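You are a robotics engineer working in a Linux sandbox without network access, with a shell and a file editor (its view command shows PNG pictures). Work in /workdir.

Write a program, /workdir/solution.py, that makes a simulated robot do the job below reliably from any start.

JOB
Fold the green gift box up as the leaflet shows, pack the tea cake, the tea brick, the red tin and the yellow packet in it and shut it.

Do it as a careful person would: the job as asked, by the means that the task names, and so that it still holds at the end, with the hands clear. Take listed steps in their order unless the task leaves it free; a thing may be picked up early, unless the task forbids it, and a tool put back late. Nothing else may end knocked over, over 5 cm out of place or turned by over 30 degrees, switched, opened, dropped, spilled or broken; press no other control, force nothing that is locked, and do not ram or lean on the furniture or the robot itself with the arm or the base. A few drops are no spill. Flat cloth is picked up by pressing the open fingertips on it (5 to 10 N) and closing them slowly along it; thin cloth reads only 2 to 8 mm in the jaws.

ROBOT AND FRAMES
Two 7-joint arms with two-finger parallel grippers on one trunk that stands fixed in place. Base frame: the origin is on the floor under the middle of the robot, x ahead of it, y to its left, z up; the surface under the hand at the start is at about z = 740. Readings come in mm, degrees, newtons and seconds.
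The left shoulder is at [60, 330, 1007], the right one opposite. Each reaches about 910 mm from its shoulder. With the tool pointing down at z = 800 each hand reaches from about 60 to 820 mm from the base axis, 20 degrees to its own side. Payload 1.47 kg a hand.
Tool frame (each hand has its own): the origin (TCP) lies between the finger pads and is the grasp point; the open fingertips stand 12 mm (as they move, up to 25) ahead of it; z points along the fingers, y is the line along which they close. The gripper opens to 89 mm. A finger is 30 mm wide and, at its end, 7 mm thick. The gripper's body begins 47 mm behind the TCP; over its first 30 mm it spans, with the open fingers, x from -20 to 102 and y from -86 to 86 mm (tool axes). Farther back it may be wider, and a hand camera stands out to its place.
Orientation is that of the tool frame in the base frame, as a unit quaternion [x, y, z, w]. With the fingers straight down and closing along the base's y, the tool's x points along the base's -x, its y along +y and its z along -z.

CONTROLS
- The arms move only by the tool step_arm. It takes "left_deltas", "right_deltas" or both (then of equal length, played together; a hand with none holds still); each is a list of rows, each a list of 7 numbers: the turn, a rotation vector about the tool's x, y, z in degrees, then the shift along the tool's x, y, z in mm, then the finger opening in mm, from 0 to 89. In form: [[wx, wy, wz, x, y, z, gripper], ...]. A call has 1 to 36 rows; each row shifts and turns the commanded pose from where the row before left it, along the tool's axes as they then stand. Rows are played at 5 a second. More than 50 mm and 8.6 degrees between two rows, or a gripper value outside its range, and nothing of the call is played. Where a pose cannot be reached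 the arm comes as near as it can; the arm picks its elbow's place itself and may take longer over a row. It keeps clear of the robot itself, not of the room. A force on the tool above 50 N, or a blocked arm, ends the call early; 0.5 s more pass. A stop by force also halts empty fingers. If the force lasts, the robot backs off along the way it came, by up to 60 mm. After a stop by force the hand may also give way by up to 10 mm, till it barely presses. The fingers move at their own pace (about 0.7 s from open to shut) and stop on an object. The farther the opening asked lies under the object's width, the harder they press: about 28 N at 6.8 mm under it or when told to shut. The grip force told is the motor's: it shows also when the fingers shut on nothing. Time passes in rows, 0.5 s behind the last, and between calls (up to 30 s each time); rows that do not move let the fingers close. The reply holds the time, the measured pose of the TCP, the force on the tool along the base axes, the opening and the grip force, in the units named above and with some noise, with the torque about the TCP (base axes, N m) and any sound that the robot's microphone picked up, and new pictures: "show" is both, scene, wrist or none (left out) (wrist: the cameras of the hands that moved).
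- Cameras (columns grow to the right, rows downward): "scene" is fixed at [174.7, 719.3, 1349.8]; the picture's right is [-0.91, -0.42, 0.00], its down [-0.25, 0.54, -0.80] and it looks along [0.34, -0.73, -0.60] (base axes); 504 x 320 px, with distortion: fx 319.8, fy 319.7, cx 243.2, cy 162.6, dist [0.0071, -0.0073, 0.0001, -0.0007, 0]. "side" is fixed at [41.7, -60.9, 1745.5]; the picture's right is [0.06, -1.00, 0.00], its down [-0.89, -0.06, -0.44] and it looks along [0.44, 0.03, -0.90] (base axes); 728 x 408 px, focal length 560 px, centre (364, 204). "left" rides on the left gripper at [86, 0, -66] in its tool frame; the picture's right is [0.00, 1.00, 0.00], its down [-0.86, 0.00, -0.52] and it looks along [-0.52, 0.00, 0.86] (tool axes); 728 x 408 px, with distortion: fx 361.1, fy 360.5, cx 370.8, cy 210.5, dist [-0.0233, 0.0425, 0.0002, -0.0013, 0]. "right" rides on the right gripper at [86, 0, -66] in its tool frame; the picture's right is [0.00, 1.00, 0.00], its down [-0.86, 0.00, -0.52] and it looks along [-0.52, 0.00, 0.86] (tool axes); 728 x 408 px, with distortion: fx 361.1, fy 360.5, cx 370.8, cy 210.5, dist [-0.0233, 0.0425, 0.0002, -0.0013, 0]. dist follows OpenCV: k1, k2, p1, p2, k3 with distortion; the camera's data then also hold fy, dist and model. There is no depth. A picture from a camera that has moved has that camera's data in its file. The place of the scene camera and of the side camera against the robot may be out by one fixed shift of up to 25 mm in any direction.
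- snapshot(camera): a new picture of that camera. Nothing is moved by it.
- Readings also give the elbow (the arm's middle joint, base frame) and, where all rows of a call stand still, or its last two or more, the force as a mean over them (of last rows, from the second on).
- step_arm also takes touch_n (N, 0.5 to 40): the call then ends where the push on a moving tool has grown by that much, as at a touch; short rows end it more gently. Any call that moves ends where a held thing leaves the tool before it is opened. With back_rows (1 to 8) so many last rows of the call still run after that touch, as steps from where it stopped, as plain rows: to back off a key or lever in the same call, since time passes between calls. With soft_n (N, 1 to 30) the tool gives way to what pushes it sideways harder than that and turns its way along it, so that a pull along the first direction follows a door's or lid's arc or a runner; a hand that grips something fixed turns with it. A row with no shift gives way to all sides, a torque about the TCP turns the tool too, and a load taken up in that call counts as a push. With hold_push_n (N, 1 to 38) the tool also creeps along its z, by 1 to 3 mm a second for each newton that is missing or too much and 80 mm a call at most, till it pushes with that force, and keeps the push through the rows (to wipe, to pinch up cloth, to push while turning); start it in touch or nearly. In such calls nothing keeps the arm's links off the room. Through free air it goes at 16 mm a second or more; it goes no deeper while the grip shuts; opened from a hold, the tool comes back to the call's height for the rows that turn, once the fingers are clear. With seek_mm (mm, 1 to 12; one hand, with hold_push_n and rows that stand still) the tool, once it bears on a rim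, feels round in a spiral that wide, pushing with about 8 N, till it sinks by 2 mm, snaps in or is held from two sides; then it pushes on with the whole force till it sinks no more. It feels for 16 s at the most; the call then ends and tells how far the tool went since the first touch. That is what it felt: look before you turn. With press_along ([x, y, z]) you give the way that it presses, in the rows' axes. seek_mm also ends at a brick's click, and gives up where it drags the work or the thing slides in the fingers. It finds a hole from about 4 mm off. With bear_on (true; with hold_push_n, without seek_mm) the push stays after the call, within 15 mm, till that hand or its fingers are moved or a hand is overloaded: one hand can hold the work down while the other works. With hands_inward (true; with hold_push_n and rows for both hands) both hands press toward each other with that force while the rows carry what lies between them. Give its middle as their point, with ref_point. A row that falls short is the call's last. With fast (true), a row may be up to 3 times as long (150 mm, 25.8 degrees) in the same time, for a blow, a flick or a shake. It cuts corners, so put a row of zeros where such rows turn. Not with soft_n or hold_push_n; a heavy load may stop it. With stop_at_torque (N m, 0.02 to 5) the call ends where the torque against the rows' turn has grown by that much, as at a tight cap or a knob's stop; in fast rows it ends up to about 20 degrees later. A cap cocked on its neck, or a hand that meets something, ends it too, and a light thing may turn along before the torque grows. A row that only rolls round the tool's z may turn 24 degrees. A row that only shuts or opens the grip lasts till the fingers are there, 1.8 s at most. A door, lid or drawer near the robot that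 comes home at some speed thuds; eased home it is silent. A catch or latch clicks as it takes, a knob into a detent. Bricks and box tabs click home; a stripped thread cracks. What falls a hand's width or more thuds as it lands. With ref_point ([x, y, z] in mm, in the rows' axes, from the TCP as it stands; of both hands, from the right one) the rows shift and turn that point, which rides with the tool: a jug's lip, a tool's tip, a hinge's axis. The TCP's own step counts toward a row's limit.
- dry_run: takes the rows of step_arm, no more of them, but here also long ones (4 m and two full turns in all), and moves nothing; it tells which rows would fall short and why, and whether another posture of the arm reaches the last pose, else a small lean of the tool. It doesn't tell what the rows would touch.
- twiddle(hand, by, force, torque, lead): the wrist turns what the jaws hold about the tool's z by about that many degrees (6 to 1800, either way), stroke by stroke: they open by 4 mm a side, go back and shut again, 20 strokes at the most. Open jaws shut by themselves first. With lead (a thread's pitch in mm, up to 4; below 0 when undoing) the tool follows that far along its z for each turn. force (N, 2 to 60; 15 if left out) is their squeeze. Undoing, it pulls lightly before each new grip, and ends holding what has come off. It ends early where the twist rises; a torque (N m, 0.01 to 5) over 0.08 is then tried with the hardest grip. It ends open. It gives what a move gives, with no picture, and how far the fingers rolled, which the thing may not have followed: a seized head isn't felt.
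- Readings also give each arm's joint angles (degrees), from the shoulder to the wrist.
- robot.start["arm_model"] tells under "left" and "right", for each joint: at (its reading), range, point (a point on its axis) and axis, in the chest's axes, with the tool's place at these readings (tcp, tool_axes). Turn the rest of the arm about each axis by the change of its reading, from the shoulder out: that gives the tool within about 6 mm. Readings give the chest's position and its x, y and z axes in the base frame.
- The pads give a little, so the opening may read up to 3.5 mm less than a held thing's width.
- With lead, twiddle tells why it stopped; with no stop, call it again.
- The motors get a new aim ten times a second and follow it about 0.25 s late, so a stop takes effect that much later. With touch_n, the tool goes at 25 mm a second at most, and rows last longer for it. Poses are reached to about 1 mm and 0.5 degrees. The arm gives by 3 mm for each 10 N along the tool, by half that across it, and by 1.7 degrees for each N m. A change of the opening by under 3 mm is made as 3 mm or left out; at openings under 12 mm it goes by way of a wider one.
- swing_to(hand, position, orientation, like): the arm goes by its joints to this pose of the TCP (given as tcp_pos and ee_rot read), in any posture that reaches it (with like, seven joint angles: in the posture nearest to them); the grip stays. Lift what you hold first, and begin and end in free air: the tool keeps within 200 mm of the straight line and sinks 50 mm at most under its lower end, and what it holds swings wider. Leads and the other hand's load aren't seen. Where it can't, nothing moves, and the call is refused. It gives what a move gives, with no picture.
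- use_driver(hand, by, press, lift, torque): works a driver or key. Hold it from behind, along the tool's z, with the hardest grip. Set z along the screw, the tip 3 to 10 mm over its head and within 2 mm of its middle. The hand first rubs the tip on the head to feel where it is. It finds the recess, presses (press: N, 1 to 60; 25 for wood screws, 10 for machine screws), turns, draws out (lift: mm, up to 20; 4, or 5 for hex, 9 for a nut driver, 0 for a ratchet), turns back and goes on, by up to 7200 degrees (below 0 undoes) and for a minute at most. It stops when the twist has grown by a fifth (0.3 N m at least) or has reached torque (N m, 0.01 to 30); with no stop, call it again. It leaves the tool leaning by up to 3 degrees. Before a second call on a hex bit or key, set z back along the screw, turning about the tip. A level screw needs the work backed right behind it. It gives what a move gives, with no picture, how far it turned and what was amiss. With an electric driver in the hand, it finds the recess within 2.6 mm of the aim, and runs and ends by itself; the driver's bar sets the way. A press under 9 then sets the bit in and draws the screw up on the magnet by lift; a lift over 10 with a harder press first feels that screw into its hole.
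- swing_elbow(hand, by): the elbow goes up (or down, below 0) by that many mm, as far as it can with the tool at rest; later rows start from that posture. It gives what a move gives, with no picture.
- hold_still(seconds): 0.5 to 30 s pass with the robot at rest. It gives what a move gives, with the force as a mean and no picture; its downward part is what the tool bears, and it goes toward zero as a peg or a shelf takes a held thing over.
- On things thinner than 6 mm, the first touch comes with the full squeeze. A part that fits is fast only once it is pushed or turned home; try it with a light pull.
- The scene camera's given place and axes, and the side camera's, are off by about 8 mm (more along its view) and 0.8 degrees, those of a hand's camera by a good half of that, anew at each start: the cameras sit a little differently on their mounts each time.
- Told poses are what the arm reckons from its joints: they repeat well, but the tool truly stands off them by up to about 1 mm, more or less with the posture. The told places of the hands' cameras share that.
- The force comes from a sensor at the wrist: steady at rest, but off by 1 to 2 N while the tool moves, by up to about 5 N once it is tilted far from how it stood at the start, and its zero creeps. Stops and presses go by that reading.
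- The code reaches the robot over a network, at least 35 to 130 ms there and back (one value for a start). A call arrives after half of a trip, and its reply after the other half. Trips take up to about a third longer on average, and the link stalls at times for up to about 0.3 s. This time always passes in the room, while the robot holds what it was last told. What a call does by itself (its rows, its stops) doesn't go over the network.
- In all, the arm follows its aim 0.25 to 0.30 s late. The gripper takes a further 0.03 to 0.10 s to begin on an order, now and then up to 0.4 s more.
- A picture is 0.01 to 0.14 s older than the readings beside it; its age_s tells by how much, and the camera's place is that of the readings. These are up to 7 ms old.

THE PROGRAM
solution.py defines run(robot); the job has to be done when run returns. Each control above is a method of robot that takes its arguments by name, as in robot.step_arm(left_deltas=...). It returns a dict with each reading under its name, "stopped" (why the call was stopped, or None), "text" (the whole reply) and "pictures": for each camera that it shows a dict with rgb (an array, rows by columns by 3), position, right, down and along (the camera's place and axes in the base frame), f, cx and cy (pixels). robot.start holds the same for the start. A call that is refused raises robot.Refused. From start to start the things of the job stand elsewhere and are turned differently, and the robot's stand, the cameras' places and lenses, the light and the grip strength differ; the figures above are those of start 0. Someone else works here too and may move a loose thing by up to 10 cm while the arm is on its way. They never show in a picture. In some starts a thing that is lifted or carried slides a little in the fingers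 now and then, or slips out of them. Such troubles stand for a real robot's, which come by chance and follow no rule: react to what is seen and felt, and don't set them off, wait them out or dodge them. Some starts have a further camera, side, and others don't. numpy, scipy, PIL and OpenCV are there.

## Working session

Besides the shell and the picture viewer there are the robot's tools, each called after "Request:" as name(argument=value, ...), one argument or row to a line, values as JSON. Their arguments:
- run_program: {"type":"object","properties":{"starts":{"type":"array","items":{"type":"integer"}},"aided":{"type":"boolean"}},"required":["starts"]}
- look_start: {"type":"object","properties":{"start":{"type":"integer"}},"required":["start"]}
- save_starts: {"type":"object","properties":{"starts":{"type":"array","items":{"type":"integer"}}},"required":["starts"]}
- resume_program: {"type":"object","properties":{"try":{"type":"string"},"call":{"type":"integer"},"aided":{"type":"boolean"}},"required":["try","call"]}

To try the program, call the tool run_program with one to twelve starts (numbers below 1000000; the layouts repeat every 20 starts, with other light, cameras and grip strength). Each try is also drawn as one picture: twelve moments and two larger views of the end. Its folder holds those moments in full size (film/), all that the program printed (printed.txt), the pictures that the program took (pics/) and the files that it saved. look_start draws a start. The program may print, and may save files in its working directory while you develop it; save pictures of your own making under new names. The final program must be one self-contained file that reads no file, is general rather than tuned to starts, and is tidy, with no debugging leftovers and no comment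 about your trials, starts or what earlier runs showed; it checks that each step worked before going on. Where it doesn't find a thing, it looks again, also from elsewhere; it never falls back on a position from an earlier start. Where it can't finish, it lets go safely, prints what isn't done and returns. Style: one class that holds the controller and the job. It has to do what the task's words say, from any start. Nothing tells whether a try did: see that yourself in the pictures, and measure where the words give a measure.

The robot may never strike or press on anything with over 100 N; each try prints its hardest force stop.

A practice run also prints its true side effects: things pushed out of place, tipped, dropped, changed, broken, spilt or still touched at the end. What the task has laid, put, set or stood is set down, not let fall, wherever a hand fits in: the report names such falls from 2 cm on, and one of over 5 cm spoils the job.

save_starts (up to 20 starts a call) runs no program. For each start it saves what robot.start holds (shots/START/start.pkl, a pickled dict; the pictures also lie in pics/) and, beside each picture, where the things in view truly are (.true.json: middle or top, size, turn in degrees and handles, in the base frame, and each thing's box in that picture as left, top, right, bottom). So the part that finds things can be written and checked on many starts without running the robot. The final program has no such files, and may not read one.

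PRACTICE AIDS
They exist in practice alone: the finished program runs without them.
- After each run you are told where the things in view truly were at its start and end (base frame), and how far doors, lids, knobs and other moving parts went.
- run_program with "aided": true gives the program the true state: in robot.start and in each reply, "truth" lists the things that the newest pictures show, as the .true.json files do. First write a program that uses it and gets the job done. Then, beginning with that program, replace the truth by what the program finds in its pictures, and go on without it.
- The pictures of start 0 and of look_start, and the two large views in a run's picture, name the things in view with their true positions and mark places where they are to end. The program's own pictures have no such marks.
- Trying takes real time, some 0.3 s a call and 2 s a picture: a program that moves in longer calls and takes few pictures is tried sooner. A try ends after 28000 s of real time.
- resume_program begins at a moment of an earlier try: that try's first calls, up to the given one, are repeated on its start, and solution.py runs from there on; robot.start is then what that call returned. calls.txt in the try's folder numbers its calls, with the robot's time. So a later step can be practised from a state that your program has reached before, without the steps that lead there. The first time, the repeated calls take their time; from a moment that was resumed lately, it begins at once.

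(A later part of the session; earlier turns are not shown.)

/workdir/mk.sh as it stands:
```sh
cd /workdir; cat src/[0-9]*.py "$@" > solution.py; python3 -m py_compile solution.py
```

```bash
cd /workdir; cat src/40_pack.py src/50_shut.py src/60_job.py src/90_dev.py; cat w/lg.sh w/res.py w/full.py
```

```text
    # ---- packing

    def grasps(self, tea):
        """Upright hand poses, at a tea's foot, that take it by its width and leave the fingers room."""
        seen = self.teas[tea.name]
        others = np.array([[*other.spot, self.table] for name, other in self.teas.items() if name != tea.name]).reshape(-1, 3)
        raised = self.corners[self.corners[:, 2] > 2 * CARD]
        foot = self.to_box([*seen.spot, self.table])
        foot[2] = CARD * (abs(foot[0]) < 100 and -90 < foot[1] < 295)
        found = []
        for roll in np.arange(0, 180, tea.symmetry or 45):
            pose = Pose(foot, aim(-Z, turn(Z, seen.heading + roll - self.yaw) @ X), tea.width + 24)
            fingers = [(foot + side * (pose.gap / 2 + 4) * pose.axes[:, 1])[:2] for side in (1, -1)]
            found.append((min(cdist(fingers, self.to_box(others)[:, :2]).min(initial=99) - 30, cdist(fingers, raised[:, :2]).min(initial=99)), pose))
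        most = max(room for room, _ in found)
        return [pose for room, pose in found if room >= min(most, 22)]

    def carrying_way(self, grasp, spot, height, facing, lean, grip):
        """Way points over a tea, down at it, up with it, over a spot and down there; the hand may lean toward the robot."""
        tilt = turn(Y, lean * np.sign((turn(Z, self.yaw) @ grasp.axes)[0, 0]))
        taken, put = grasp.axes @ tilt, (grasp.axes if facing is None else aim(-Z, facing)) @ tilt
        here, there = (foot + (3.5 + 15 * sind(lean)) * Z for foot in (grasp.tip, spot))
        return [Pose(here + 75 * Z, taken, grasp.gap), Pose(here, taken, grasp.gap), Pose(here + (height - grasp.tip[2]) * Z, taken, grip),
                Pose(there + (height - spot[2]) * Z, put, grip), Pose(there, put, grip)]

    def holds(self, hand, tea):
        return abs(self.width(hand) - tea.width + 1) < 3.2

    def hover_over(self, tea, spot, height, facings):
        """Brings a hand over a tea and takes a closer look; gives the hand and the way points to carry the tea by."""
        for _ in range(4):
            before = self.teas[tea.name] = self.teas.get(tea.name) or self.find_tea(tea)
            plan, (_, down, up, over, placed) = self.best_plan([(lean / 2, self.carrying_way(grasp, spot, height, facing, lean, tea.width - 5))
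                                                                for lean, grasp, facing in product((0, 20), self.grasps(tea), facings)])
            hand = self.travel(plan)
            seen = self.spotted(tea, [self.sight(hand)], before.spot, (90, 90), 1)
            if not seen:
                del self.teas[tea.name]
                continue
            self.teas[tea.name] = seen
            shift = turn(Z, -self.yaw) @ [*(seen.spot - before.spot), 0]
            spin = wrap(seen.heading - before.heading, tea.symmetry) if tea.symmetry else 0
            if np.linalg.norm(shift) < 15 and abs(spin) < 15:
                return hand, [Pose(pose.tip + shift, turn(Z, spin) @ pose.axes, pose.gap) for pose in (down, up)] + [over, placed]
        raise Failure(f"the {tea.name} is never where it was seen")

    def pick_up(self, hand, tea, down, grip):
        self.move(hand, [down._replace(tip=down.tip + 28 * Z)] * 2)
        if not self.move(hand, [down], step=5, touch_n=6):
            raise Failure(f"the fingers met something at the {tea.name}")
        self.move(hand, [down._replace(gap=gap) for gap in [tea.width + 8] * 3 + [grip] * 3])
        self.rep('grip', [hand], []) #D
        if not self.holds(hand, tea):
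            self.shift(hand, 0, gap=down.gap)
            raise Failure(f"the {tea.name} is not between the fingers")

    def bring(self, hand, tea, way, **options):
        """Moves a held tea; tells whether it got to the end of the way."""
        arrived = self.move(hand, way, carrying=True, **options)
        if not self.holds(hand, tea):
            raise Failure(f"the {tea.name} slipped out")
        return arrived

    def lower(self, hand, tea, placed):
        """Lowers a held tea till it stands; tells whether that is about as low as it should be."""
        if self.bring(hand, tea, [placed._replace(tip=placed.tip + 8 * Z)], step=5, touch_n=6):
            self.bring(hand, tea, [placed._replace(tip=placed.tip - 4 * Z)], step=1.5, touch_n=4)
        self.rep('down', [hand], []) #D
        return self.pose(hand, aimed=False).tip[2] < placed.tip[2] + 14

    def carry(self, tea, spot, height, facings):
        """Takes a tea at a height to a spot (box frame) and sets it down, facing one of some ways or (None) as it was.

        If something is in its way, the tea goes back to where it came from.
        """
        hand, (down, up, over, placed) = self.hover_over(tea, spot, height, facings)
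        self.pick_up(hand, tea, down, up.gap)
        seen = self.teas.pop(tea.name)
        delivered = self.bring(hand, tea, [up, over, over], step=28) and self.lower(hand, tea, placed)
        if not delivered:
            self.bring(hand, tea, [self.pose(hand)._replace(tip=np.array([*self.pose(hand).tip[:2], over.tip[2]])), up], step=28)
            placed = down._replace(gap=up.gap)
            self.lower(hand, tea, placed)
        self.shift(hand, 0, gap=tea.width + 8)
        self.shift(hand, 70 * Z, step=25)
        spin = Rotation.from_matrix(placed.axes @ down.axes.T).as_rotvec(degrees=True)[2]
        self.teas[tea.name] = Match(seen.score, self.to_base(placed.tip)[:2], seen.heading + spin)
        if not delivered:
            raise Failure(f"something is in the way of the {tea.name}")

    def pack(self, tea):
        self.set_down[tea.name] = False
        self.carry(tea, np.array([*tea.place, CARD]), WALL + 12, (Y, -Y))
        self.set_down[tea.name] = True

    def packed(self, tea):
        """Whether a tea was set down in the box and shows at its place there."""
        seen = self.set_down.get(tea.name) and self.spotted(tea, self.sights, self.origin, (85, 85), 1.5)
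        if seen:
            self.teas[tea.name] = seen
        return bool(seen) and np.linalg.norm(self.to_box([*seen.spot, 0])[:2] - tea.place) < 14

    # ---- shutting

    @staticmethod
    def on_lid(back, lid, along, off=0.0):
        """A point so far along the lid and so far off its inner side, with the back wall and the lid at these angles from the table."""
        return (np.array([0, 81.6, 1.5]) + 47 * np.array([0, cosd(back), sind(back)])
                + along * np.array([0, cosd(lid), sind(lid)]) + off * np.array([0, -sind(lid), cosd(lid)]))

    @staticmethod
    def shoehorn(lean, x=0.0, offset=0.0):
        """Fingertips on the front wall's top, leaning outward, with their narrow sides just inside the wall."""
        axes = aim(sind(lean) * Y - cosd(lean) * Z, -Y)
        return Pose(np.array([x, -82.5, WALL]) + 3 * axes[:, 0] + offset, axes, 36)

    def behind_lid(self, back, lid, radius, lean=30, clear=0.0):
        """Fingers, leaning back, whose narrow sides or tips touch the lid's outer face so far from its hinge."""
        axes, outward = aim(-sind(lean) * Y - cosd(lean) * Z, Y), sind(lid) * Y - cosd(lid) * Z
        if lid + lean < 90:
            return Pose(self.on_lid(back, lid, LID + 1.5, -1.5) + (LID - radius) * axes[:, 2] + (15 + clear) * axes[:, 0], axes, 36)
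        return Pose(self.on_lid(back, lid, radius, -1.5) + (15 * abs(outward @ axes[:, 0]) + clear) * outward, axes, 36)

    def wing_way(self, side):
        """Way points to take a wing by its faces and raise the lid and the back wall by it."""
        def pinch(angle, gap=0, out=0):
            along = sind(angle - 32) * Y - cosd(angle - 32) * Z
            return Pose(self.on_lid(angle, angle, 85, 18) + side * 83 * X - out * along, aim(along, -Y), gap)

        return [pinch(0, 30, 55), pinch(0, 30), *(pinch(angle) for angle in (0, 12, 24, 36, 48, 60, 45, 30)), pinch(30, 30), pinch(30, 30, 55)]

    def hold_front(self, ways):
        """One hand presses on the front wall's top while the other goes to one of some ways; gives that hand and its way."""
        (holder, worker), (_, way) = self.best_pair([([(None, [self.shoehorn(22, 0, 70 * Z), self.shoehorn(22)])], [(way, way) for way in ways])])
        self.confirm(self.travel(holder))
        self.press(holder.hand, self.shoehorn(22), -20 * Z)
        self.confirm(self.travel(worker, alone=False))
        return worker.hand, way

    def lid_slope(self):
        return self.folds["back"] + self.folds["lid"]

    def lift_lid(self):
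        """Bends the back wall up so far that the lid stays off the table."""
        names = ['back', 'lid', 'tuck'] #D
        hand, way = self.hold_front([self.wing_way(side) for side in (1, -1)])
        self.move(hand, [way[1]] * 2 + [way[2]] * 4, step=25)
        self.rep('pinch', [hand, OTHER[hand]], names) #D
        self.move(hand, way[3:8], step=20, carrying=True)
        self.rep('lift', [hand, OTHER[hand]], names) #D
        self.state = self.robot.hold_still(seconds=4)
        self.move(hand, way[8:], step=25)
        self.let_go(OTHER[hand])
        self.expect({"back": 20})

    def shut(self):
        """Swings the lid over; the other hand holds the box by its front wall and guides the tuck flap in behind it."""
        names = ['back', 'lid', 'tuck'] #D
        back, slope = self.folds["back"], self.lid_slope()
        steps = [(38, 42, 130), (50, 59, 130), (65, 80, 120), (80, 100, 108), (90, 115, 100), (90, 130, 100), (90, 143, 101), (90, 155, 102)]
        radius = np.interp(slope, [25, 59, 100], [125, 130, 105])
        outside = self.behind_lid(back, slope, radius, clear=24)
        over = [self.behind_lid(back, slope, radius)] + [self.behind_lid(*step) for step in steps if step[1] > slope + 5]
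        hand, _ = self.hold_front([[outside._replace(tip=outside.tip + 70 * Z + 30 * Y), outside, *over]])
        other, press = OTHER[hand], self.pose(OTHER[hand]).tip - self.shoehorn(22).tip
        self.move(hand, [outside], step=30)
        self.move(hand, over, step=15)
        self.rep('push', [hand], names) #D
        tucking = ((157, 12), (160, 4), (164, 0), (168, 0), (172, 0))
        self.move_both({hand: [self.behind_lid(90, lid, 103) for lid, _ in tucking],
                        other: [self.shoehorn(lean, 0, press) for _, lean in tucking]}, step=2, swing=2)
        self.rep('tuck', [hand, other], names) #D
        self.move(other, [self.shoehorn(12, 0, press), self.shoehorn(15, 0, 3 * Z), self.shoehorn(22, 0, 20 * Z - 20 * Y)._replace(gap=40)], step=10)
        self.move(hand, [self.behind_lid(90, lid, 103) for lid in (176, 180, 182)], step=3)
        self.rep('press', [hand], names) #D
        self.state = self.robot.hold_still(seconds=10)
        self.shift(hand, 40 * Z, step=5)
        self.expect({"back": 90, "lid": 90, "tuck": 88, "right wing": 88, "left wing": 88})

    # ---- the job

    def folded(self, *creases):
        return all(self.folds[name] >= LEAST_FOLD[name] for name in creases)

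    def steps(self):
        """The steps of the job, in the leaflet's order."""
        def fold(goal, action, done, doubtful):
            def with_room():
                self.insist(Step("make room", self.make_room, self.has_room, []))
                action()

            return Step(goal, with_room, done, doubtful)

        def flap(flap):
            return fold(f"raise the {flap.name}", partial(self.raise_flap, flap), partial(self.folded, flap.name),
                        [[name] for name, (parent, _) in PANELS.items() if flap.name in (name, parent)])

        def ears(end, where):
            names = [f"{side} {where} ear" for side in ("right", "left")]
            return fold(f"turn the {where} ears in", partial(self.fold_ears, end), partial(self.folded, *names),
                        [[name] for name in ("right side", "left side", *names)])

        front = fold("lock the front wall", self.fold_front, lambda: self.locked and self.folded("front"),
                     [["front", "top", "inner"], ["right side"], ["left side"]])
        packing = [Step(f"pack the {tea.name}", partial(self.pack, tea), partial(self.packed, tea), []) for tea in TEAS]
        # What later work may have disturbed comes up once more before the lid hides it.
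        return [*map(flap, SIDES), ears(1, "back"), ears(-1, "front"), front, *map(flap, (*WINGS, TUCK)), ears(1, "back"), *packing, *packing,
                Step("lift the lid", self.lift_lid, lambda: self.lid_slope() > 11, [["back", "lid"]]),
                Step("shut the lid", self.shut, lambda: self.lid_slope() > 175 and self.folded("back"), [["back", "lid"]])]

    def insist(self, step):
        """Does a step and looks at what came of it, till the pictures show that it is done."""
        for _ in range(5):
            if step.done():
                return
            log("==", step.goal, "t=%.0f" % self.state["time_s"], "cpu=%.0f" % time.process_time()) #D
            try:
                step.action()
                self.alarms = 0
            except (Failure, self.robot.Refused) as trouble:
                print(f"Trouble while trying to {step.goal}: {trouble}.")
                self.back_off()
            self.look(*step.doubtful)
        if not step.done():
            raise Failure(f"could not {step.goal}")

    def back_off(self):
        for hand in HANDS:
            if self.pose(hand, aimed=False).tip[2] < 150:
                with suppress(Failure):
                    self.let_go(hand)

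    def work(self, first=0):
        steps = self.steps()[first:]
        try:
            if not first: #D
                self.survey()
            while steps:
                self.insist(steps[0])
                del steps[0]
            print("The box is folded, packed and shut.")
        except (Failure, self.robot.Refused) as trouble:
            print(f"Giving up: {trouble}. Not done: {'; '.join(dict.fromkeys(step.goal for step in steps))}.")
            self.back_off()
        for hand in HANDS:
            with suppress(Failure):
                self.park(hand)

    def rep(self, m, hands, names): #D
        snd = [l for l in self.state.get('text', '').split('\n') if 'sound' in l or 'click' in l.lower() or 'heard' in l] #D
        a = truth(self, self.state) #D
        if names and DEEP: a = see(self, quiet=True) #D
        log(' ', m, *[f"{h[0]} {self.pose(h, False).tip} F{self.force(h)} g{self.width(h)}" for h in hands], *[f"{"".join(w[0] for w in n.split()) if " " in n else n}={a[n]:.0f}" for n in names if n in a], *(['box %.0f %.0f %.0f %.0f %.0f' % a['box']] if 'box' in a else []), *snd) #D

    def compare_truth(self, m, sights, v): #D
        a = self.__dict__.get('ang', {}) #D
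        b = a.get('box', (self.origin[0], self.origin[1], 0, self.yaw)) #D
        log(' ', m, 'mis %.3f' % self.misfit(sights, v), 'vs truth %.1f %.1f %.1f' % (v['x'] - b[0], v['y'] - b[1], wrap(v['yaw'] - b[3])), 'vs last %.1f %.1f %.1f' % (v['x'] - self.origin[0], v['y'] - self.origin[1], v['yaw'] - self.yaw), #D
            *[f"{''.join(w[0] for w in n.split()) if ' ' in n else n}={v[n]:.0f}" + (f"/{a[n]:.0f}" if n in a else "") for n in self.folds if m == 'look' and (abs(v[n]) > 1 or abs(a.get(n, 0)) > 2)]) #D

    def compare_tea(self, tea, seen, least): #D
        t = self.__dict__.get('tr', {}).get(tea.name) #D
        if seen.score < least: return #D
        if not t and not TEAS_LOG and tea.name in self.teas and np.linalg.norm(seen.spot - self.teas[tea.name].spot) < 8: return #D
        if t and not TEAS_LOG and np.linalg.norm(seen.spot - t['centre'][:2]) < 6: return #D
        log(' ', tea.name, '%.2f' % seen.score, seen.spot - (t['centre'][:2] if t else 0), round(wrap(seen.heading - (t['yaw'] if t else 0), tea.symmetry)) if tea.symmetry else '') #D

    def dump(self): #D
        d = {k: getattr(self, k) for k in ('table', 'table_edge', 'mounts', 'tints', 'set_down', 'locked')} #D
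        d.update(belief=self.belief(), leaflet=tuple(self.leaflet), teas={k: tuple(v) for k, v in self.teas.items()}) #D
        pickle.dump(d, open('state_%06.1f.pkl' % self.state['time_s'], 'wb')) #D
#!/bin/sh
# usage: lg.sh run from to
sed -n "/$2/,/$3/p" /workdir/runs/$1*/printed.txt | grep -v "^  hover mis 0.00" | sed -E 's/ box ([-0-9]+ [-0-9]+) 74[0-9] / @\1 /; s/ front=90\/[0-9]+ top=87\/[0-9]+ inner=93\/[0-9]+//; s/ rs=90\/[0-9]+ ls=90\/[0-9]+ rfe=90\/[0-9]+ lfe=90\/[0-9]+//; s/  +/ /g; s/; the commanded pose is now the measured one//' | cut -c1-190
import sys,glob,pickle,base64,os
d=sorted(glob.glob('/workdir/runs/%s*'%sys.argv[1].replace('.','_start')))[0]
fs=sorted(glob.glob(d+'/**/state_*.pkl',recursive=True))
calls=[l.split() for l in open(d+'/calls.txt') if l[0].isdigit()]
def call(f):
    t=float(f[-10:-4]); return max(int(c[0]) for c in calls if float(c[1])<t+1.5 and c[3]=='snapshot')
if len(sys.argv)<3:
    for f in fs:
        s=pickle.load(open(f,'rb')); print(f[-10:-4],call(f),' '.join('%s=%.0f'%(''.join(w[0] for w in k.split()) if ' ' in k else k,v) for k,v in s['belief'].items() if abs(v)>1),s['set_down'])
else:
    f=min(fs,key=lambda f:abs(float(f[-10:-4])-float(sys.argv[2])))
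    src=open('/workdir/w/full.py').read().replace("    b.work()","""    import base64
    d=pickle.loads(base64.b64decode(%r))
    for k in ('table','table_edge','mounts','tints','set_down'): setattr(b,k,d[k])
    b.locked=d.get('locked',dict(LOCKED) if d['belief']['front']>80 else {}); d['belief'].update(b.locked)
    b.believe(d['belief']); b.leaflet=Match(*d['leaflet']); b.teas={k:Match(*v) for k,v in d['teas'].items()}
    b.sights=[b.sight(h) for h in HANDS]
    %s"""%(base64.b64encode(open(f,'rb').read()),sys.argv[3] if len(sys.argv)>3 else 'b.work()'))
    open('/workdir/w/resume.py','w').write(src); os.system('sh /workdir/mk.sh w/resume.py'); print(os.path.basename(d),'call',call(f))

class Tap:
    def __init__(s,r): s.r=r; s.job=None
    def __getattr__(s,n): return getattr(s.r,n)
    def snapshot(s,camera):
        o=s.r.snapshot(camera=camera); truth(s.job,o); return o
def run(robot):
    global DEEP
    DEEP='truth' in robot.start
    t=Tap(robot); b=t.job=GiftBoxJob(t); truth(b,robot.start); log('wall',time.strftime('%H:%M:%S'))
    b.work()
    log('end t=%.0f cpu=%.0f'%(b.state['time_s'],time.process_time()),time.strftime('%H:%M:%S'))
```

```bash
cd /workdir; ls runs | tail -12; ls runs/062_start43 runs/062_start43/film; w/lg.sh 062_start43 "== lift the lid" "end t" | head -70; echo; w/lg.sh 062_start45 "== lift the lid" "end t" | head -40
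```

```text
055_start40
056_start40
057_start41
057_start46
058_start46
059_start46
060_start46
061_start46
062_start42
062_start43
062_start45
062_start48
runs/062_start43:
calls.txt
film
film.png
pics
printed.txt
solution.py
state_0084.5.pkl
state_0163.9.pkl
state_0234.8.pkl
state_0309.6.pkl
state_0386.6.pkl
state_0494.2.pkl
state_0579.1.pkl
state_0650.3.pkl
state_0720.0.pkl
state_0755.6.pkl
state_0805.3.pkl
state_0843.3.pkl
state_0884.9.pkl
state_0937.7.pkl
state_0991.1.pkl
state_1038.1.pkl
state_1086.0.pkl
state_1133.2.pkl
state_1178.5.pkl

runs/062_start43/film:
00_0s.png
01_44s.png
02_94s.png
03_142s.png
04_206s.png
05_262s.png
06_369s.png
07_475s.png
08_665s.png
09_919s.png
10_1024s.png
11_1192s.png
== lift the lid t=885 cpu=136
pair 27 ('left', 22, 22, 107, 0, 0, 1)
posture left [ 11.4 -0.2 -11.4 0.3 -0.1 -0.2 -0. ]
 press l [ 2.2 -84.9 46.6] F[ 0.5 1. 19.2] g37.2 @456 27 177 0
 hover mis 0.019 vs truth -1.0 1.1 -0.2 vs last -2.9 -1.4 -0.3
 pinch r [-82.6 213.2 19.3] F[ 1.4 -1.3 0.6] g2.8 l [ 2.1 -85.2 46.3] F[ 1.5 -0.6 19.8] g37.2 lid=0 tuck=85 @457 27 177 0
 lift r [-84.2 135.2 123.8] F[ 2.1 2.9 -0.4] g3.2 l [ 1.5 -85.9 45.9] F[ 1. -1.7 19.1] g36.8 lid=4 tuck=85 @458 26 178 1
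 look mis 0.003 vs truth 1.6 0.6 0.1 vs last 1.7 -1.9 0.9 back=16/0 lid=4/-1 tuck=83/85 rbe=95/93 lbe=93/92 rw=85/86 lw=86/87
== shut the lid t=938 cpu=146
pair 28 ('left', 22, 22, 68, 0, 0, 0)
 press l [ 1.9 -85.1 47.3] F[ 1.7 -0.7 20.6] g37.2 @458 26 178 0
 hover mis 0.047 vs truth -2.4 8.3 0.8 vs last -4.0 6.6 0.7
CUT [] stopped in row 29 (right hand): the force on the tool passed its limit at 63 N (the readings are from after the stop)
Trouble while trying to shut the lid: a hand met too much resistance.
 look mis 0.007 vs truth 1.3 2.1 -0.1 vs last 4.7 37.5 0.8 back=35/21 lid=22/17 tuck=81/85 rbe=93/94 lbe=93/92 rw=83/80 lw=87/87
== shut the lid t=991 cpu=153
pair 22 ('left', 22, 24, 23, 0, 0, 0)
 press l [ 1.4 -85.1 46.7] F[ 2. -0.8 21.1] g37.6 @463 63 179 0
 hover mis 0.019 vs truth -0.1 1.6 0.0 vs last -1.4 -0.5 0.1
CUT [] stopped in row 20 (right hand): the force on the tool passed its limit at 64 N (the readings are from after the stop)
Trouble while trying to shut the lid: a hand met too much resistance.
 look mis 0.007 vs truth 1.3 1.0 0.1 vs last 1.0 19.9 0.2 back=33/21 lid=28/18 tuck=80/85 rbe=95/94 lbe=93/92 rw=87/78 lw=86/87
== shut the lid t=1038 cpu=161
pair 22 ('left', 22, 24, 23, 0, 0, 0)
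 press l [ 1.7 -85.1 47.3] F[ 1.5 -1. 19.4] g36.8 @464 84 179 0
 hover mis 0.036 vs truth -1.0 0.5 0.3 vs last -2.3 -0.5 0.2
CUT [] stopped in row 20 (right hand): the force on the tool passed its limit at 61 N (the readings are from after the stop)
Trouble while trying to shut the lid: a hand met too much resistance.
 look mis 0.007 vs truth 1.6 0.5 -0.0 vs last 2.3 20.4 -0.1 back=38/21 lid=23/19 tuck=82/85 rbe=94/94 lbe=95/92 rw=88/77 lw=86/87
== shut the lid t=1086 cpu=170
pair 22 ('left', 22, 24, 23, 0, 0, 0)
 press l [ 1.3 -84.7 47.9] F[ 1.9 0.7 18. ] g36.8 @466 105 179 0
 hover mis 0.026 vs truth -0.3 -0.4 0.3 vs last -1.9 -0.9 0.4
CUT [] stopped in row 20 (right hand): the force on the tool passed its limit at 62 N (the readings are from after the stop)
Trouble while trying to shut the lid: a hand met too much resistance.
 look mis 0.006 vs truth 1.3 0.5 -0.5 vs last 0.7 21.0 0.5 back=40/21 lid=21/19 tuck=83/85 rbe=89/94 lbe=95/92 rw=89/77 lw=87/87
== shut the lid t=1133 cpu=178
pair 22 ('left', 22, 24, 23, 0, 0, 0)
 press l [ 1.1 -85. 47.7] F[ 2.2 0.1 17.3] g36.8 @467 126 180 0
 hover mis 0.025 vs truth -1.3 0.4 0.7 vs last -1.6 -0.1 0.1
CUT [] stopped in row 20 (right hand): the force on the tool passed its limit at 60 N (the readings are from after the stop)
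Trouble while trying to shut the lid: a hand met too much resistance.
 look mis 0.007 vs truth 0.9 1.4 -0.3 vs last 2.5 25.9 0.1 back=46/21 lid=14/19 tuck=86/85 rbe=82/94 lbe=95/92 rw=88/76 lw=87/87
Giving up: could not shut the lid. Not done: shut the lid.
end t=1192 cpu=187 09:40:52

== lift the lid t=1000 cpu=151
pair 28 ('left', 24, 24, 39, 0, 0, 0)
 press l [ 1.5 -85.9 47.2] F[ 0.9 -0.6 18.8] g36.8 @526 102 179 0
 pinch r [ 83.3 213.5 19.6] F[2.3 1. 0. ] g3.2 l [ 1.8 -86.1 47.1] F[ 1. -0.3 18. ] g36.8 lid=0 tuck=86 @526 102 179 0
 lift r [ 83.1 134.7 125.2] F[ 1.5 5.4 -1.7] g2.9 l [ 1.5 -86.6 46.4] F[ 0.7 -1.2 17.6] g36.8 lid=4 tuck=86 @526 101 179 1
 look mis 0.004 vs truth 0.4 -0.0 0.4 vs last 0.5 -0.5 -0.1 back=18/0 lid=3/-0 tuck=84/86 rbe=95/94 lbe=88/88 rw=83/83 lw=85/86
== shut the lid t=1042 cpu=160
pair 28 ('left', 22, 22, 68, 0, 0, 0)
 press l [ 1. -85.6 47.8] F[ 1.8 0.5 19.1] g36.5 @527 102 179 0
 hover mis 0.018 vs truth -4.7 1.2 1.4 vs last -5.1 1.2 1.1
CUT [] stopped in row 28 (right hand): the force on the tool passed its limit at 55 N (the readings are from after the stop)
Trouble while trying to shut the lid: a hand met too much resistance.
searches 4
 look mis 0.021 vs truth 0.9 0.9 0.2 vs last 6.5 38.9 -0.2 back=41/22 lid=15/17 tuck=85/86 rbe=90/94 lbe=90/88 rw=79/80 lw=86/86
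== shut the lid t=1093 cpu=206
pair 22 ('left', 22, 24, 23, 0, 0, 0)
 press l [ 2.2 -85.1 47.5] F[ 1.1 -0.4 21.6] g36.8 @533 140 179 0
CUT [] stopped in row 20 (right hand): the force on the tool passed its limit at 56 N (the readings are from after the stop)
Trouble while trying to shut the lid: a hand met too much resistance.
searches 4
 look mis 0.017 vs truth 0.1 0.1 -0.4 vs last 1.3 33.2 0.4 back=43/22 lid=16/18 tuck=86/86 rbe=86/94 lbe=90/89 rw=77/78 lw=87/86
== shut the lid t=1166 cpu=251
pair 22 ('left', 22, 24, 23, 0, 0, 0)
posture left [ 13.8 0.2 -14.2 0.2 2.5 0.5 -1.6]
 press l [ 0.7 -84.5 48.2] F[ 2.1 0.7 17.5] g36.8 @535 174 180 0
CUT [] stopped in row 20 (right hand): the force on the tool passed its limit at 53 N (the readings are from after the stop)
Trouble while trying to shut the lid: a hand met too much resistance.
searches 4
 look mis 0.036 vs truth 0.7 -0.5 -0.0 vs last 1.6 32.4 1.4 back=43/22 lid=17/19 tuck=85/86 rbe=86/94 lbe=89/89 rw=75/78 lw=88/86
== shut the lid t=1238 cpu=292
pair 22 ('left', 22, 24, 23, 0, 0, 0)
 press l [ 1.3 -85.3 48.1] F[ 2.3 -0.3 18.9] g36.8 @536 207 -179 0
CUT [] stopped in row 20 (right hand): the force on the tool passed its limit at 51 N (the readings are from after the stop)
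Trouble while trying to shut the lid: a hand met too much resistance.
searches 4
 look mis 0.030 vs truth 1.4 0.7 -0.2 vs last 1.7 35.1 -0.2 back=51/22 lid=8/19 tuck=89/86 rbe=86/94 lbe=89/89 rw=74/77 lw=84/86
== shut the lid t=1310 cpu=337
pair 22 ('left', 22, 24, 23, 0, 0, 0)
 press l [ 0.7 -84.9 48.2] F[ 2.3 0.1 19.2] g36.5 @537 241 -179 0
 hover mis 0.017 vs truth 1.0 0.3 0.3 vs last -0.4 -0.4 0.5
```

```bash
cd /workdir; w/lg.sh 056 "== lift the lid" "end t" | head -40; w/lg.sh 055 "== lift the lid" "end t" | head -40; cd w; python3 res.py 062.43 | tail -12; cat mont.py
```

```text
== lift the lid t=978 cpu=3
pair 28 ('left', 22, 22, 107, 0, 0, 1)
 press l [ 0.2 -85. 49.4] F[ 1.9 1.7 19.8] g37.1 @455 86 177 0
 hover mis 0.026 vs truth -2.0 -0.7 -0.4 vs last -2.3 0.0 -0.4
 pinch r [-83. 213.5 20. ] F[ 1.7 -0.4 0.2] g2.7 l [ 0.3 -85.7 49. ] F[ 0.9 0.1 19.5] g37.1 lid=0 tuck=85 @455 86 177 0
 lift r [-83.9 134.7 125.8] F[ 2.9 4.2 -1.7] g2.7 l [ 0.1 -86.8 48.8] F[ 1. -1.1 19.7] g37.1 lid=7 tuck=85 @456 86 177 1
 look mis 0.004 vs truth 1.0 1.4 -0.3 vs last 1.7 2.1 0.7 back=23/0 lid=-5/-1 tuck=85/85 rbe=97/94 lbe=91/90 rw=87/87 lw=86/86
== shut the lid t=1027 cpu=14
pair 28 ('left', 22, 22, 68, 0, 0, 0)
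 press l [ 0.5 -85.7 48.6] F[ 2.2 0.6 19.1] g36.7 @456 86 178 0
 hover mis 0.033 vs truth 9.3 8.0 -2.3 vs last 8.3 6.6 -1.9
 push r [-0.8 -9.6 94.9] F[-0.5 0.4 1.7] g36.3 back=90 lid=64 tuck=85 @456 86 178 0
 tuck r [ -1.4 -19.9 70.7] F[0.4 1.3 1.5] g36.3 l [ -0. -86. 50.8] F[ 2.3 -3.2 21.3] g37.1 lid=81 tuck=98 @456 86 178 0
 press r [ -1.3 -21.2 55.3] F[-0.2 0.3 1.9] g36.3 lid=91 tuck=90 @456 86 178 0
 look mis 0.007 vs truth 1.0 0.9 -0.4 vs last 0.1 -0.5 -0.1 back=91/90 lid=111/91 tuck=88/89 rbe=95/94 lbe=91/90 rw=92/88 lw=88/88
end t=1100 cpu=24
0650.3 297 x=456 y=29 yaw=177 front=90 top=87 inner=93 rs=90 ls=90 rfe=90 lfe=90 rbe=93 lbe=92 rw=86 lw=88 {}
0720.0 330 x=457 y=29 yaw=177 front=90 top=87 inner=93 tuck=81 rs=90 ls=90 rfe=90 lfe=90 rbe=92 lbe=90 rw=86 lw=88 {}
0755.6 347 x=457 y=30 yaw=177 front=90 top=87 inner=93 tuck=81 rs=90 ls=90 rfe=90 lfe=90 rbe=92 lbe=91 rw=86 lw=87 {'tea cake': True}
0805.3 367 x=457 y=30 yaw=177 front=90 top=87 inner=93 tuck=80 rs=90 ls=90 rfe=90 lfe=90 rbe=92 lbe=90 rw=86 lw=88 {'tea cake': True, 'tea brick': True}
0843.3 384 x=458 y=29 yaw=177 front=90 top=87 inner=93 tuck=81 rs=90 ls=90 rfe=90 lfe=90 rbe=93 lbe=91 rw=87 lw=88 {'tea cake': True, 'tea brick': True, 'red tin': True}
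0884.9 404 x=458 y=30 yaw=177 front=90 top=87 inner=93 tuck=81 rs=90 ls=90 rfe=90 lfe=90 rbe=94 lbe=91 rw=85 lw=88 {'tea cake': True, 'tea brick': True, 'red tin': True, 'yellow packet': True}
0937.7 428 x=460 y=28 yaw=178 front=90 top=87 inner=93 back=16 lid=4 tuck=83 rs=90 ls=90 rfe=90 lfe=90 rbe=95 lbe=93 rw=85 lw=86 {'tea cake': True, 'tea brick': True, 'red tin': True, 'yellow packet': True}
0991.1 449 x=464 y=65 yaw=179 front=90 top=87 inner=93 back=35 lid=22 tuck=81 rs=90 ls=90 rfe=90 lfe=90 rbe=93 lbe=93 rw=83 lw=87 {'tea cake': True, 'tea brick': True, 'red tin': True, 'yellow packet': True}
1038.1 471 x=465 y=85 yaw=179 front=90 top=87 inner=93 back=33 lid=28 tuck=80 rs=90 ls=90 rfe=90 lfe=90 rbe=95 lbe=93 rw=87 lw=86 {'tea cake': True, 'tea brick': True, 'red tin': True, 'yellow packet': True}
1086.0 493 x=468 y=105 yaw=179 front=90 top=87 inner=93 back=38 lid=23 tuck=82 rs=90 ls=90 rfe=90 lfe=90 rbe=94 lbe=95 rw=88 lw=86 {'tea cake': True, 'tea brick': True, 'red tin': True, 'yellow packet': True}
1133.2 514 x=468 y=126 yaw=180 front=90 top=87 inner=93 back=40 lid=21 tuck=83 rs=90 ls=90 rfe=90 lfe=90 rbe=89 lbe=95 rw=89 lw=87 {'tea cake': True, 'tea brick': True, 'red tin': True, 'yellow packet': True}
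1178.5 535 x=471 y=152 yaw=180 front=90 top=87 inner=93 back=46 lid=14 tuck=86 rs=90 ls=90 rfe=90 lfe=90 rbe=82 lbe=95 rw=88 lw=87 {'tea cake': True, 'tea brick': True, 'red tin': True, 'yellow packet': True}
import sys
from PIL import Image, ImageDraw
# usage: mont.py out cols scale x0 y0 x1 y1 files...
out,cols,scale=sys.argv[1],int(sys.argv[2]),float(sys.argv[3]); box=tuple(map(int,sys.argv[4:8])); fs=sys.argv[8:]
ims=[]
for f in fs:
    im=Image.open(f).convert('RGB')
    if box[2]: im=im.crop(box)
    im=im.resize((int(im.width*scale),int(im.height*scale)),Image.LANCZOS); ImageDraw.Draw(im).text((3,3),f.split('/')[-1],fill=(255,255,0)); ims.append(im)
w,h=max(i.width for i in ims),max(i.height for i in ims)
M=Image.new('RGB',(w*cols,h*((len(ims)+cols-1)//cols)))
for k,im in enumerate(ims): M.paste(im,(k%cols*w,k//cols*h))
M.save(out)
```

```bash
cd /workdir; ls runs/062_start43/pics | tail -40 | tr '\n' ' '; sed -n '428,452p' runs/062_start43/calls.txt | cut -c1-200; python3 w/mont.py w/o.png 2 1 0 0 0 0 runs/062_start43/film/09* runs/062_start43/film/10* runs/062_start43/film/11*
```

```text
479_left.json 479_left.png 485_right.json 485_right.png 497_left.json 497_left.png 498_right.json 498_right.png 501_left.json 501_left.png 507_right.json 507_right.png 520_left.json 520_left.png 521_right.json 521_right.png 524_left.json 524_left.png 530_right.json 530_right.png 543_left.json 543_left.png 544_right.json 544_right.png 547_left.json 547_left.png 552_right.json 552_right.png 564_left.json 564_left.png 565_right.json 565_right.png 569_left.json 569_left.png 574_right.json 574_right.png 586_left.json 586_left.png 587_right.json 587_right.png 428 937.9 s snapshot
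429 951.1 s swing_to
430 952.4 s step_arm
431 952.5 s snapshot
432 954.0 s step_arm
433 955.8 s step_arm
434 956.7 s step_arm
435 961.6 s swing_to
436 963.2 s step_arm
437 963.2 s snapshot
438 964.7 s step_arm
439 971.1 s step_arm
440 972.5 s step_arm
441 973.9 s step_arm
442 974.7 s step_arm
443 977.0 s swing_to
444 982.0 s swing_to
445 983.4 s step_arm
446 989.8 s swing_to
447 991.1 s step_arm
448 991.2 s snapshot
449 991.3 s snapshot
450 1002.3 s swing_to
451 1004.2 s step_arm
452 1004.3 s snapshot
```

View /workdir/w/o.png

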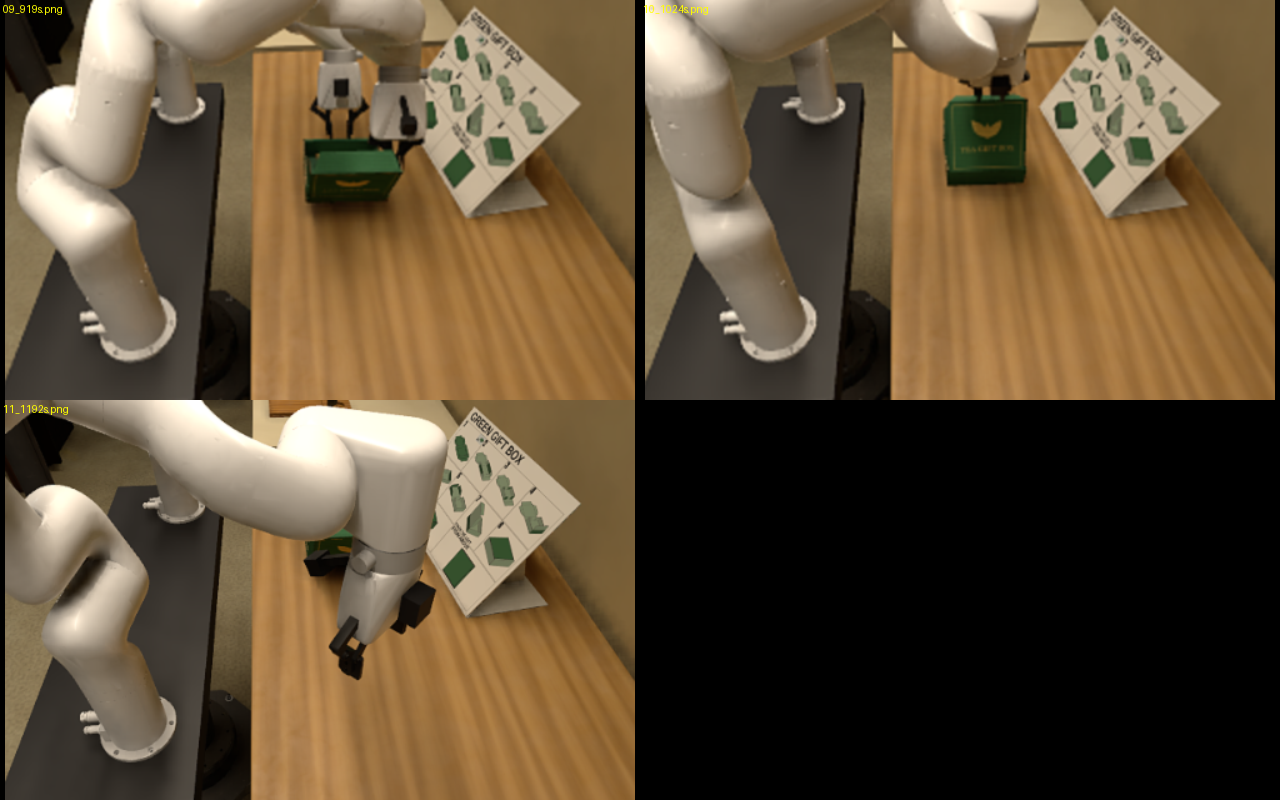

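```bash
cd /workdir; for r in 062_start43 062_start45 056_start40 055_start40; do echo $r; grep "  look" runs/$r/printed.txt | tail -8 | head -3 | sed -E 's/.*vs last//' ; done; w/lg.sh 062_start43 "== raise the right wing" "== pack"; w/lg.sh 062_start45 "== raise the right wing" "== pack"
```

```text
062_start43
 0.5 -0.5 0.0 front=90/89 top=87/88 inner=93/91 tuck=81/85 rs=90/91 ls=90/90 rfe=90/90 lfe=90/90 rbe=93/93 lbe=91/92 rw=87/86 lw=88/87
 -0.0 0.3 0.1 front=90/89 top=87/88 inner=93/91 tuck=81/85 rs=90/91 ls=90/90 rfe=90/90 lfe=90/90 rbe=94/93 lbe=91/92 rw=85/86 lw=88/87
 1.7 -1.9 0.9 front=90/89 top=87/88 inner=93/91 back=16/0 lid=4/-1 tuck=83/85 rs=90/91 ls=90/90 rfe=90/90 lfe=90/90 rbe=95/93 lbe=93/92 rw=85/86 lw=86/87
062_start45
 -0.2 0.1 0.0 front=90/89 top=87/89 inner=93/90 tuck=84/86 rs=90/90 ls=90/90 rfe=90/90 lfe=90/90 rbe=94/94 lbe=88/88 rw=83/83 lw=86/86
 0.1 -0.3 -0.1 front=90/89 top=87/89 inner=93/90 tuck=84/86 rs=90/90 ls=90/90 rfe=90/90 lfe=90/90 rbe=94/94 lbe=88/88 rw=82/83 lw=86/86
 0.5 -0.5 -0.1 front=90/89 top=87/89 inner=93/90 back=18/0 lid=3/-0 tuck=84/86 rs=90/90 ls=90/90 rfe=90/90 lfe=90/90 rbe=95/94 lbe=88/88 rw=83/83 lw=85/86
056_start40
 1.7 2.1 0.7 front=90/90 top=87/81 inner=93/98 back=23/0 lid=-5/-1 tuck=85/85 rs=90/90 ls=90/89 rfe=90/90 lfe=90/90 rbe=97/94 lbe=91/90 rw=87/87 lw=86/86
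 0.1 -0.5 -0.1 front=90/89 top=87/87 inner=93/92 back=91/90 lid=111/91 tuck=88/89 rs=90/90 ls=90/89 rfe=90/90 lfe=90/90 rbe=95/94 lbe=91/90 rw=92/88 lw=88/88
055_start40
 0.3 0.0 -0.2 front=87/90 top=52/78 inner=28/101 tuck=89/85 rs=83/90 ls=91/89 rfe=90/90 lfe=90/90 rbe=99/94 lbe=91/90 rw=88/87 lw=86/86
 -1.4 -0.1 0.6 front=87/90 top=54/78 inner=25/101 tuck=89/85 rs=85/90 ls=91/89 rfe=90/90 lfe=90/90 rbe=101/94 lbe=91/90 rw=86/87 lw=87/86
 0.6 0.4 -0.2 front=87/90 top=49/78 inner=27/101 tuck=89/85 rs=88/90 ls=91/89 rfe=90/90 lfe=90/90 rbe=102/94 lbe=91/90 rw=85/87 lw=86/86
== raise the right wing t=494 cpu=81
pair 26 ('right', 23, 24, 40, 0, 1, 0)
 press r [-29.8 219.2 7.9] F[-4.8 2.5 37.6] g65.6 @450 26 178 0
 preload l [ 95.9 219.3 2.4] F[13.6 3. 3.3] g49.2 @450 26 178 0
 preload l [ 95.7 219.3 2.2] F[15.2 2.1 4.1] g49.6 @450 26 178 0
 first l [ 71. 212.7 30.3] F[0. 0. 0.] g50.8 rw=3 @453 27 178 0
 laden [0. 0. 0.2] [-0.1 -0. 0. ]
 preload l [ 95.2 219.8 2.4] F[13.1 4.9 2.8] g49.2 @453 27 178 0
 preload l [ 94.8 219.7 2.3] F[15.4 3.6 4.1] g49.6 @453 27 178 0
 preload l [ 94.8 219.7 1.9] F[16.4 3.1 4.2] g50.0 @453 27 178 0
 first l [ 79.3 218.7 33.3] F[14.1 0.8 9. ] g53.2 rw=50 @455 27 177 0
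 laden [5.4 1.2 1.4] [ 0.1 -0.1 0.1]
 second l [ 47.8 218.4 21.9] F[3.8 0.1 2.3] g18.0 rw=145 @455 27 177 0
 look mis 0.003 vs truth 1.6 1.7 0.0 vs last 4.9 1.5 -0.9 rbe=93/94 lbe=92/92 rw=87/86
== raise the left wing t=579 cpu=91
pair 27 ('left', 24, 24, 38, 0, 1, 0)
 hover mis 0.010 vs truth -0.3 0.7 0.2 vs last -2.0 -1.0 0.2
 press l [ 31.6 215.3 7. ] F[ 8.3 -2.1 37.1] g67.2 @455 27 177 0
 preload r [-95.8 218.1 2.5] F[-10.3 1.6 6.7] g48.8 @455 27 177 0
 preload r [-95.3 218.2 2.5] F[-15. 0.7 2.8] g49.6 @455 27 177 0
 first r [-82. 218.3 32.3] F[-14.8 1. 7.4] g54.0 lw=44 @455 27 177 0
 laden [-14.8 1.1 7.6] [0. 0. 0.1]
 second r [-49.6 218.9 21.3] F[-4.5 -0.1 2.7] g17.2 lw=146 @455 27 177 0
arrived left [-1.6 -1.3 0.3]
 look mis 0.003 vs truth 1.3 1.8 0.3 vs last -0.3 0.2 0.3 rbe=93/94 lbe=92/92 rw=86/86 lw=88/146
== raise the tuck t=650 cpu=98
pair 25 ('left', 22, 25, 39, 0, 1, 0)
 press l [ 3.1 168.9 7.5] F[ 1.1 -8.6 36.7] g66.4 @455 27 177 0
arrived right [ 0.9 -0.4 -1.3]
 preload r [ -1.2 296.2 2.7] F[-2.9 16.7 1.7] g50.8 @455 27 177 0
 first r [ -0.8 280.7 35.8] F[-2.4 11.3 7.7] g54.0 tuck=49 @455 27 177 0
 laden [-2.1 11.4 7.9] [ 0. -0.1 0. ]
 second r [ -0.5 249.1 23.8] F[-1.1 1.8 2.1] g17.6 tuck=144 @455 27 177 0
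 look mis 0.003 vs truth 2.1 2.2 0.2 vs last 0.8 0.4 -0.1 tuck=81/86 rbe=92/93 lbe=90/92 rw=86/86 lw=88/87
== pack the tea cake t=720 cpu=108
== raise the right wing t=600 cpu=99
pair 22 ('left', 22, 22, 31, 1, 0, 0)
 press l [-11.3 175.8 3.2] F[-4.8 -2.2 37.8] g67.2 @527 104 178 0
 preload r [ 95.4 243.4 2.3] F[11.9 -2. 2. ] g48.8 @527 104 179 0
 preload r [ 95. 243.4 2.1] F[14.3 -2.1 3.1] g49.3 @527 104 179 0
 first r [ 81.8 245.6 30.3] F[12.4 1.2 3. ] g53.1 rw=39 @525 103 180 0
 laden [12.2 1.4 3.5] [ 0. -0.2 -0.2]
 second r [ 50.4 243.3 21.7] F[ 4.2 -0.1 2.5] g17.6 rw=140 @525 103 180 0
 look mis 0.002 vs truth 1.6 0.2 -0.8 vs last -2.1 -1.3 0.9 rbe=93/94 lbe=88/88 rw=83/83
== raise the left wing t=688 cpu=109
pair 23 ('left', 24, 24, 25, 0, 1, 0)
 press l [ 31.8 215.5 8.3] F[ 8.3 -1.4 38.2] g65.9 @524 103 180 0
 preload r [-96. 218.8 1.7] F[-14.4 0.5 2.1] g49.3 @525 103 180 0
 first r [-82.7 218.9 31.7] F[-14.6 1.3 6.9] g53.6 lw=44 @524 103 180 0
 laden [-14.6 1.3 6.7] [ 0.1 -0.3 -0.5]
 second r [-51.3 218.6 21.5] F[-4.6 0.5 1.5] g17.3 lw=144 @524 103 180 0
 look mis 0.004 vs truth 1.2 0.7 -0.5 vs last -0.4 0.5 0.3 rbe=93/94 lbe=88/88 rw=83/83 lw=86/144
== raise the tuck t=759 cpu=117
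pair 25 ('left', 22, 25, 39, 0, 1, 0)
 press l [ 3.2 167.9 7.7] F[ 1.4 -8.8 36.6] g66.4 @525 103 180 0
 preload r [ -0.4 295.7 1.9] F[-3.4 14.7 2.2] g50.4 @525 103 180 0
 first r [ 0.7 279.7 35.2] F[-0.8 11.5 8.8] g54.4 tuck=50 @525 103 179 0
 laden [-0.8 11.4 8.8] [-0.4 -0.2 0.2]
 second r [ 1.3 247.8 23.1] F[0.1 1.8 2.4] g17.3 tuck=145 @525 103 179 0
 look mis 0.004 vs truth 0.5 0.4 -0.5 vs last 1.3 -1.3 0.0 tuck=84/86 rbe=93/94 lbe=87/88 rw=83/83 lw=86/86
== pack the tea cake t=833 cpu=125
```

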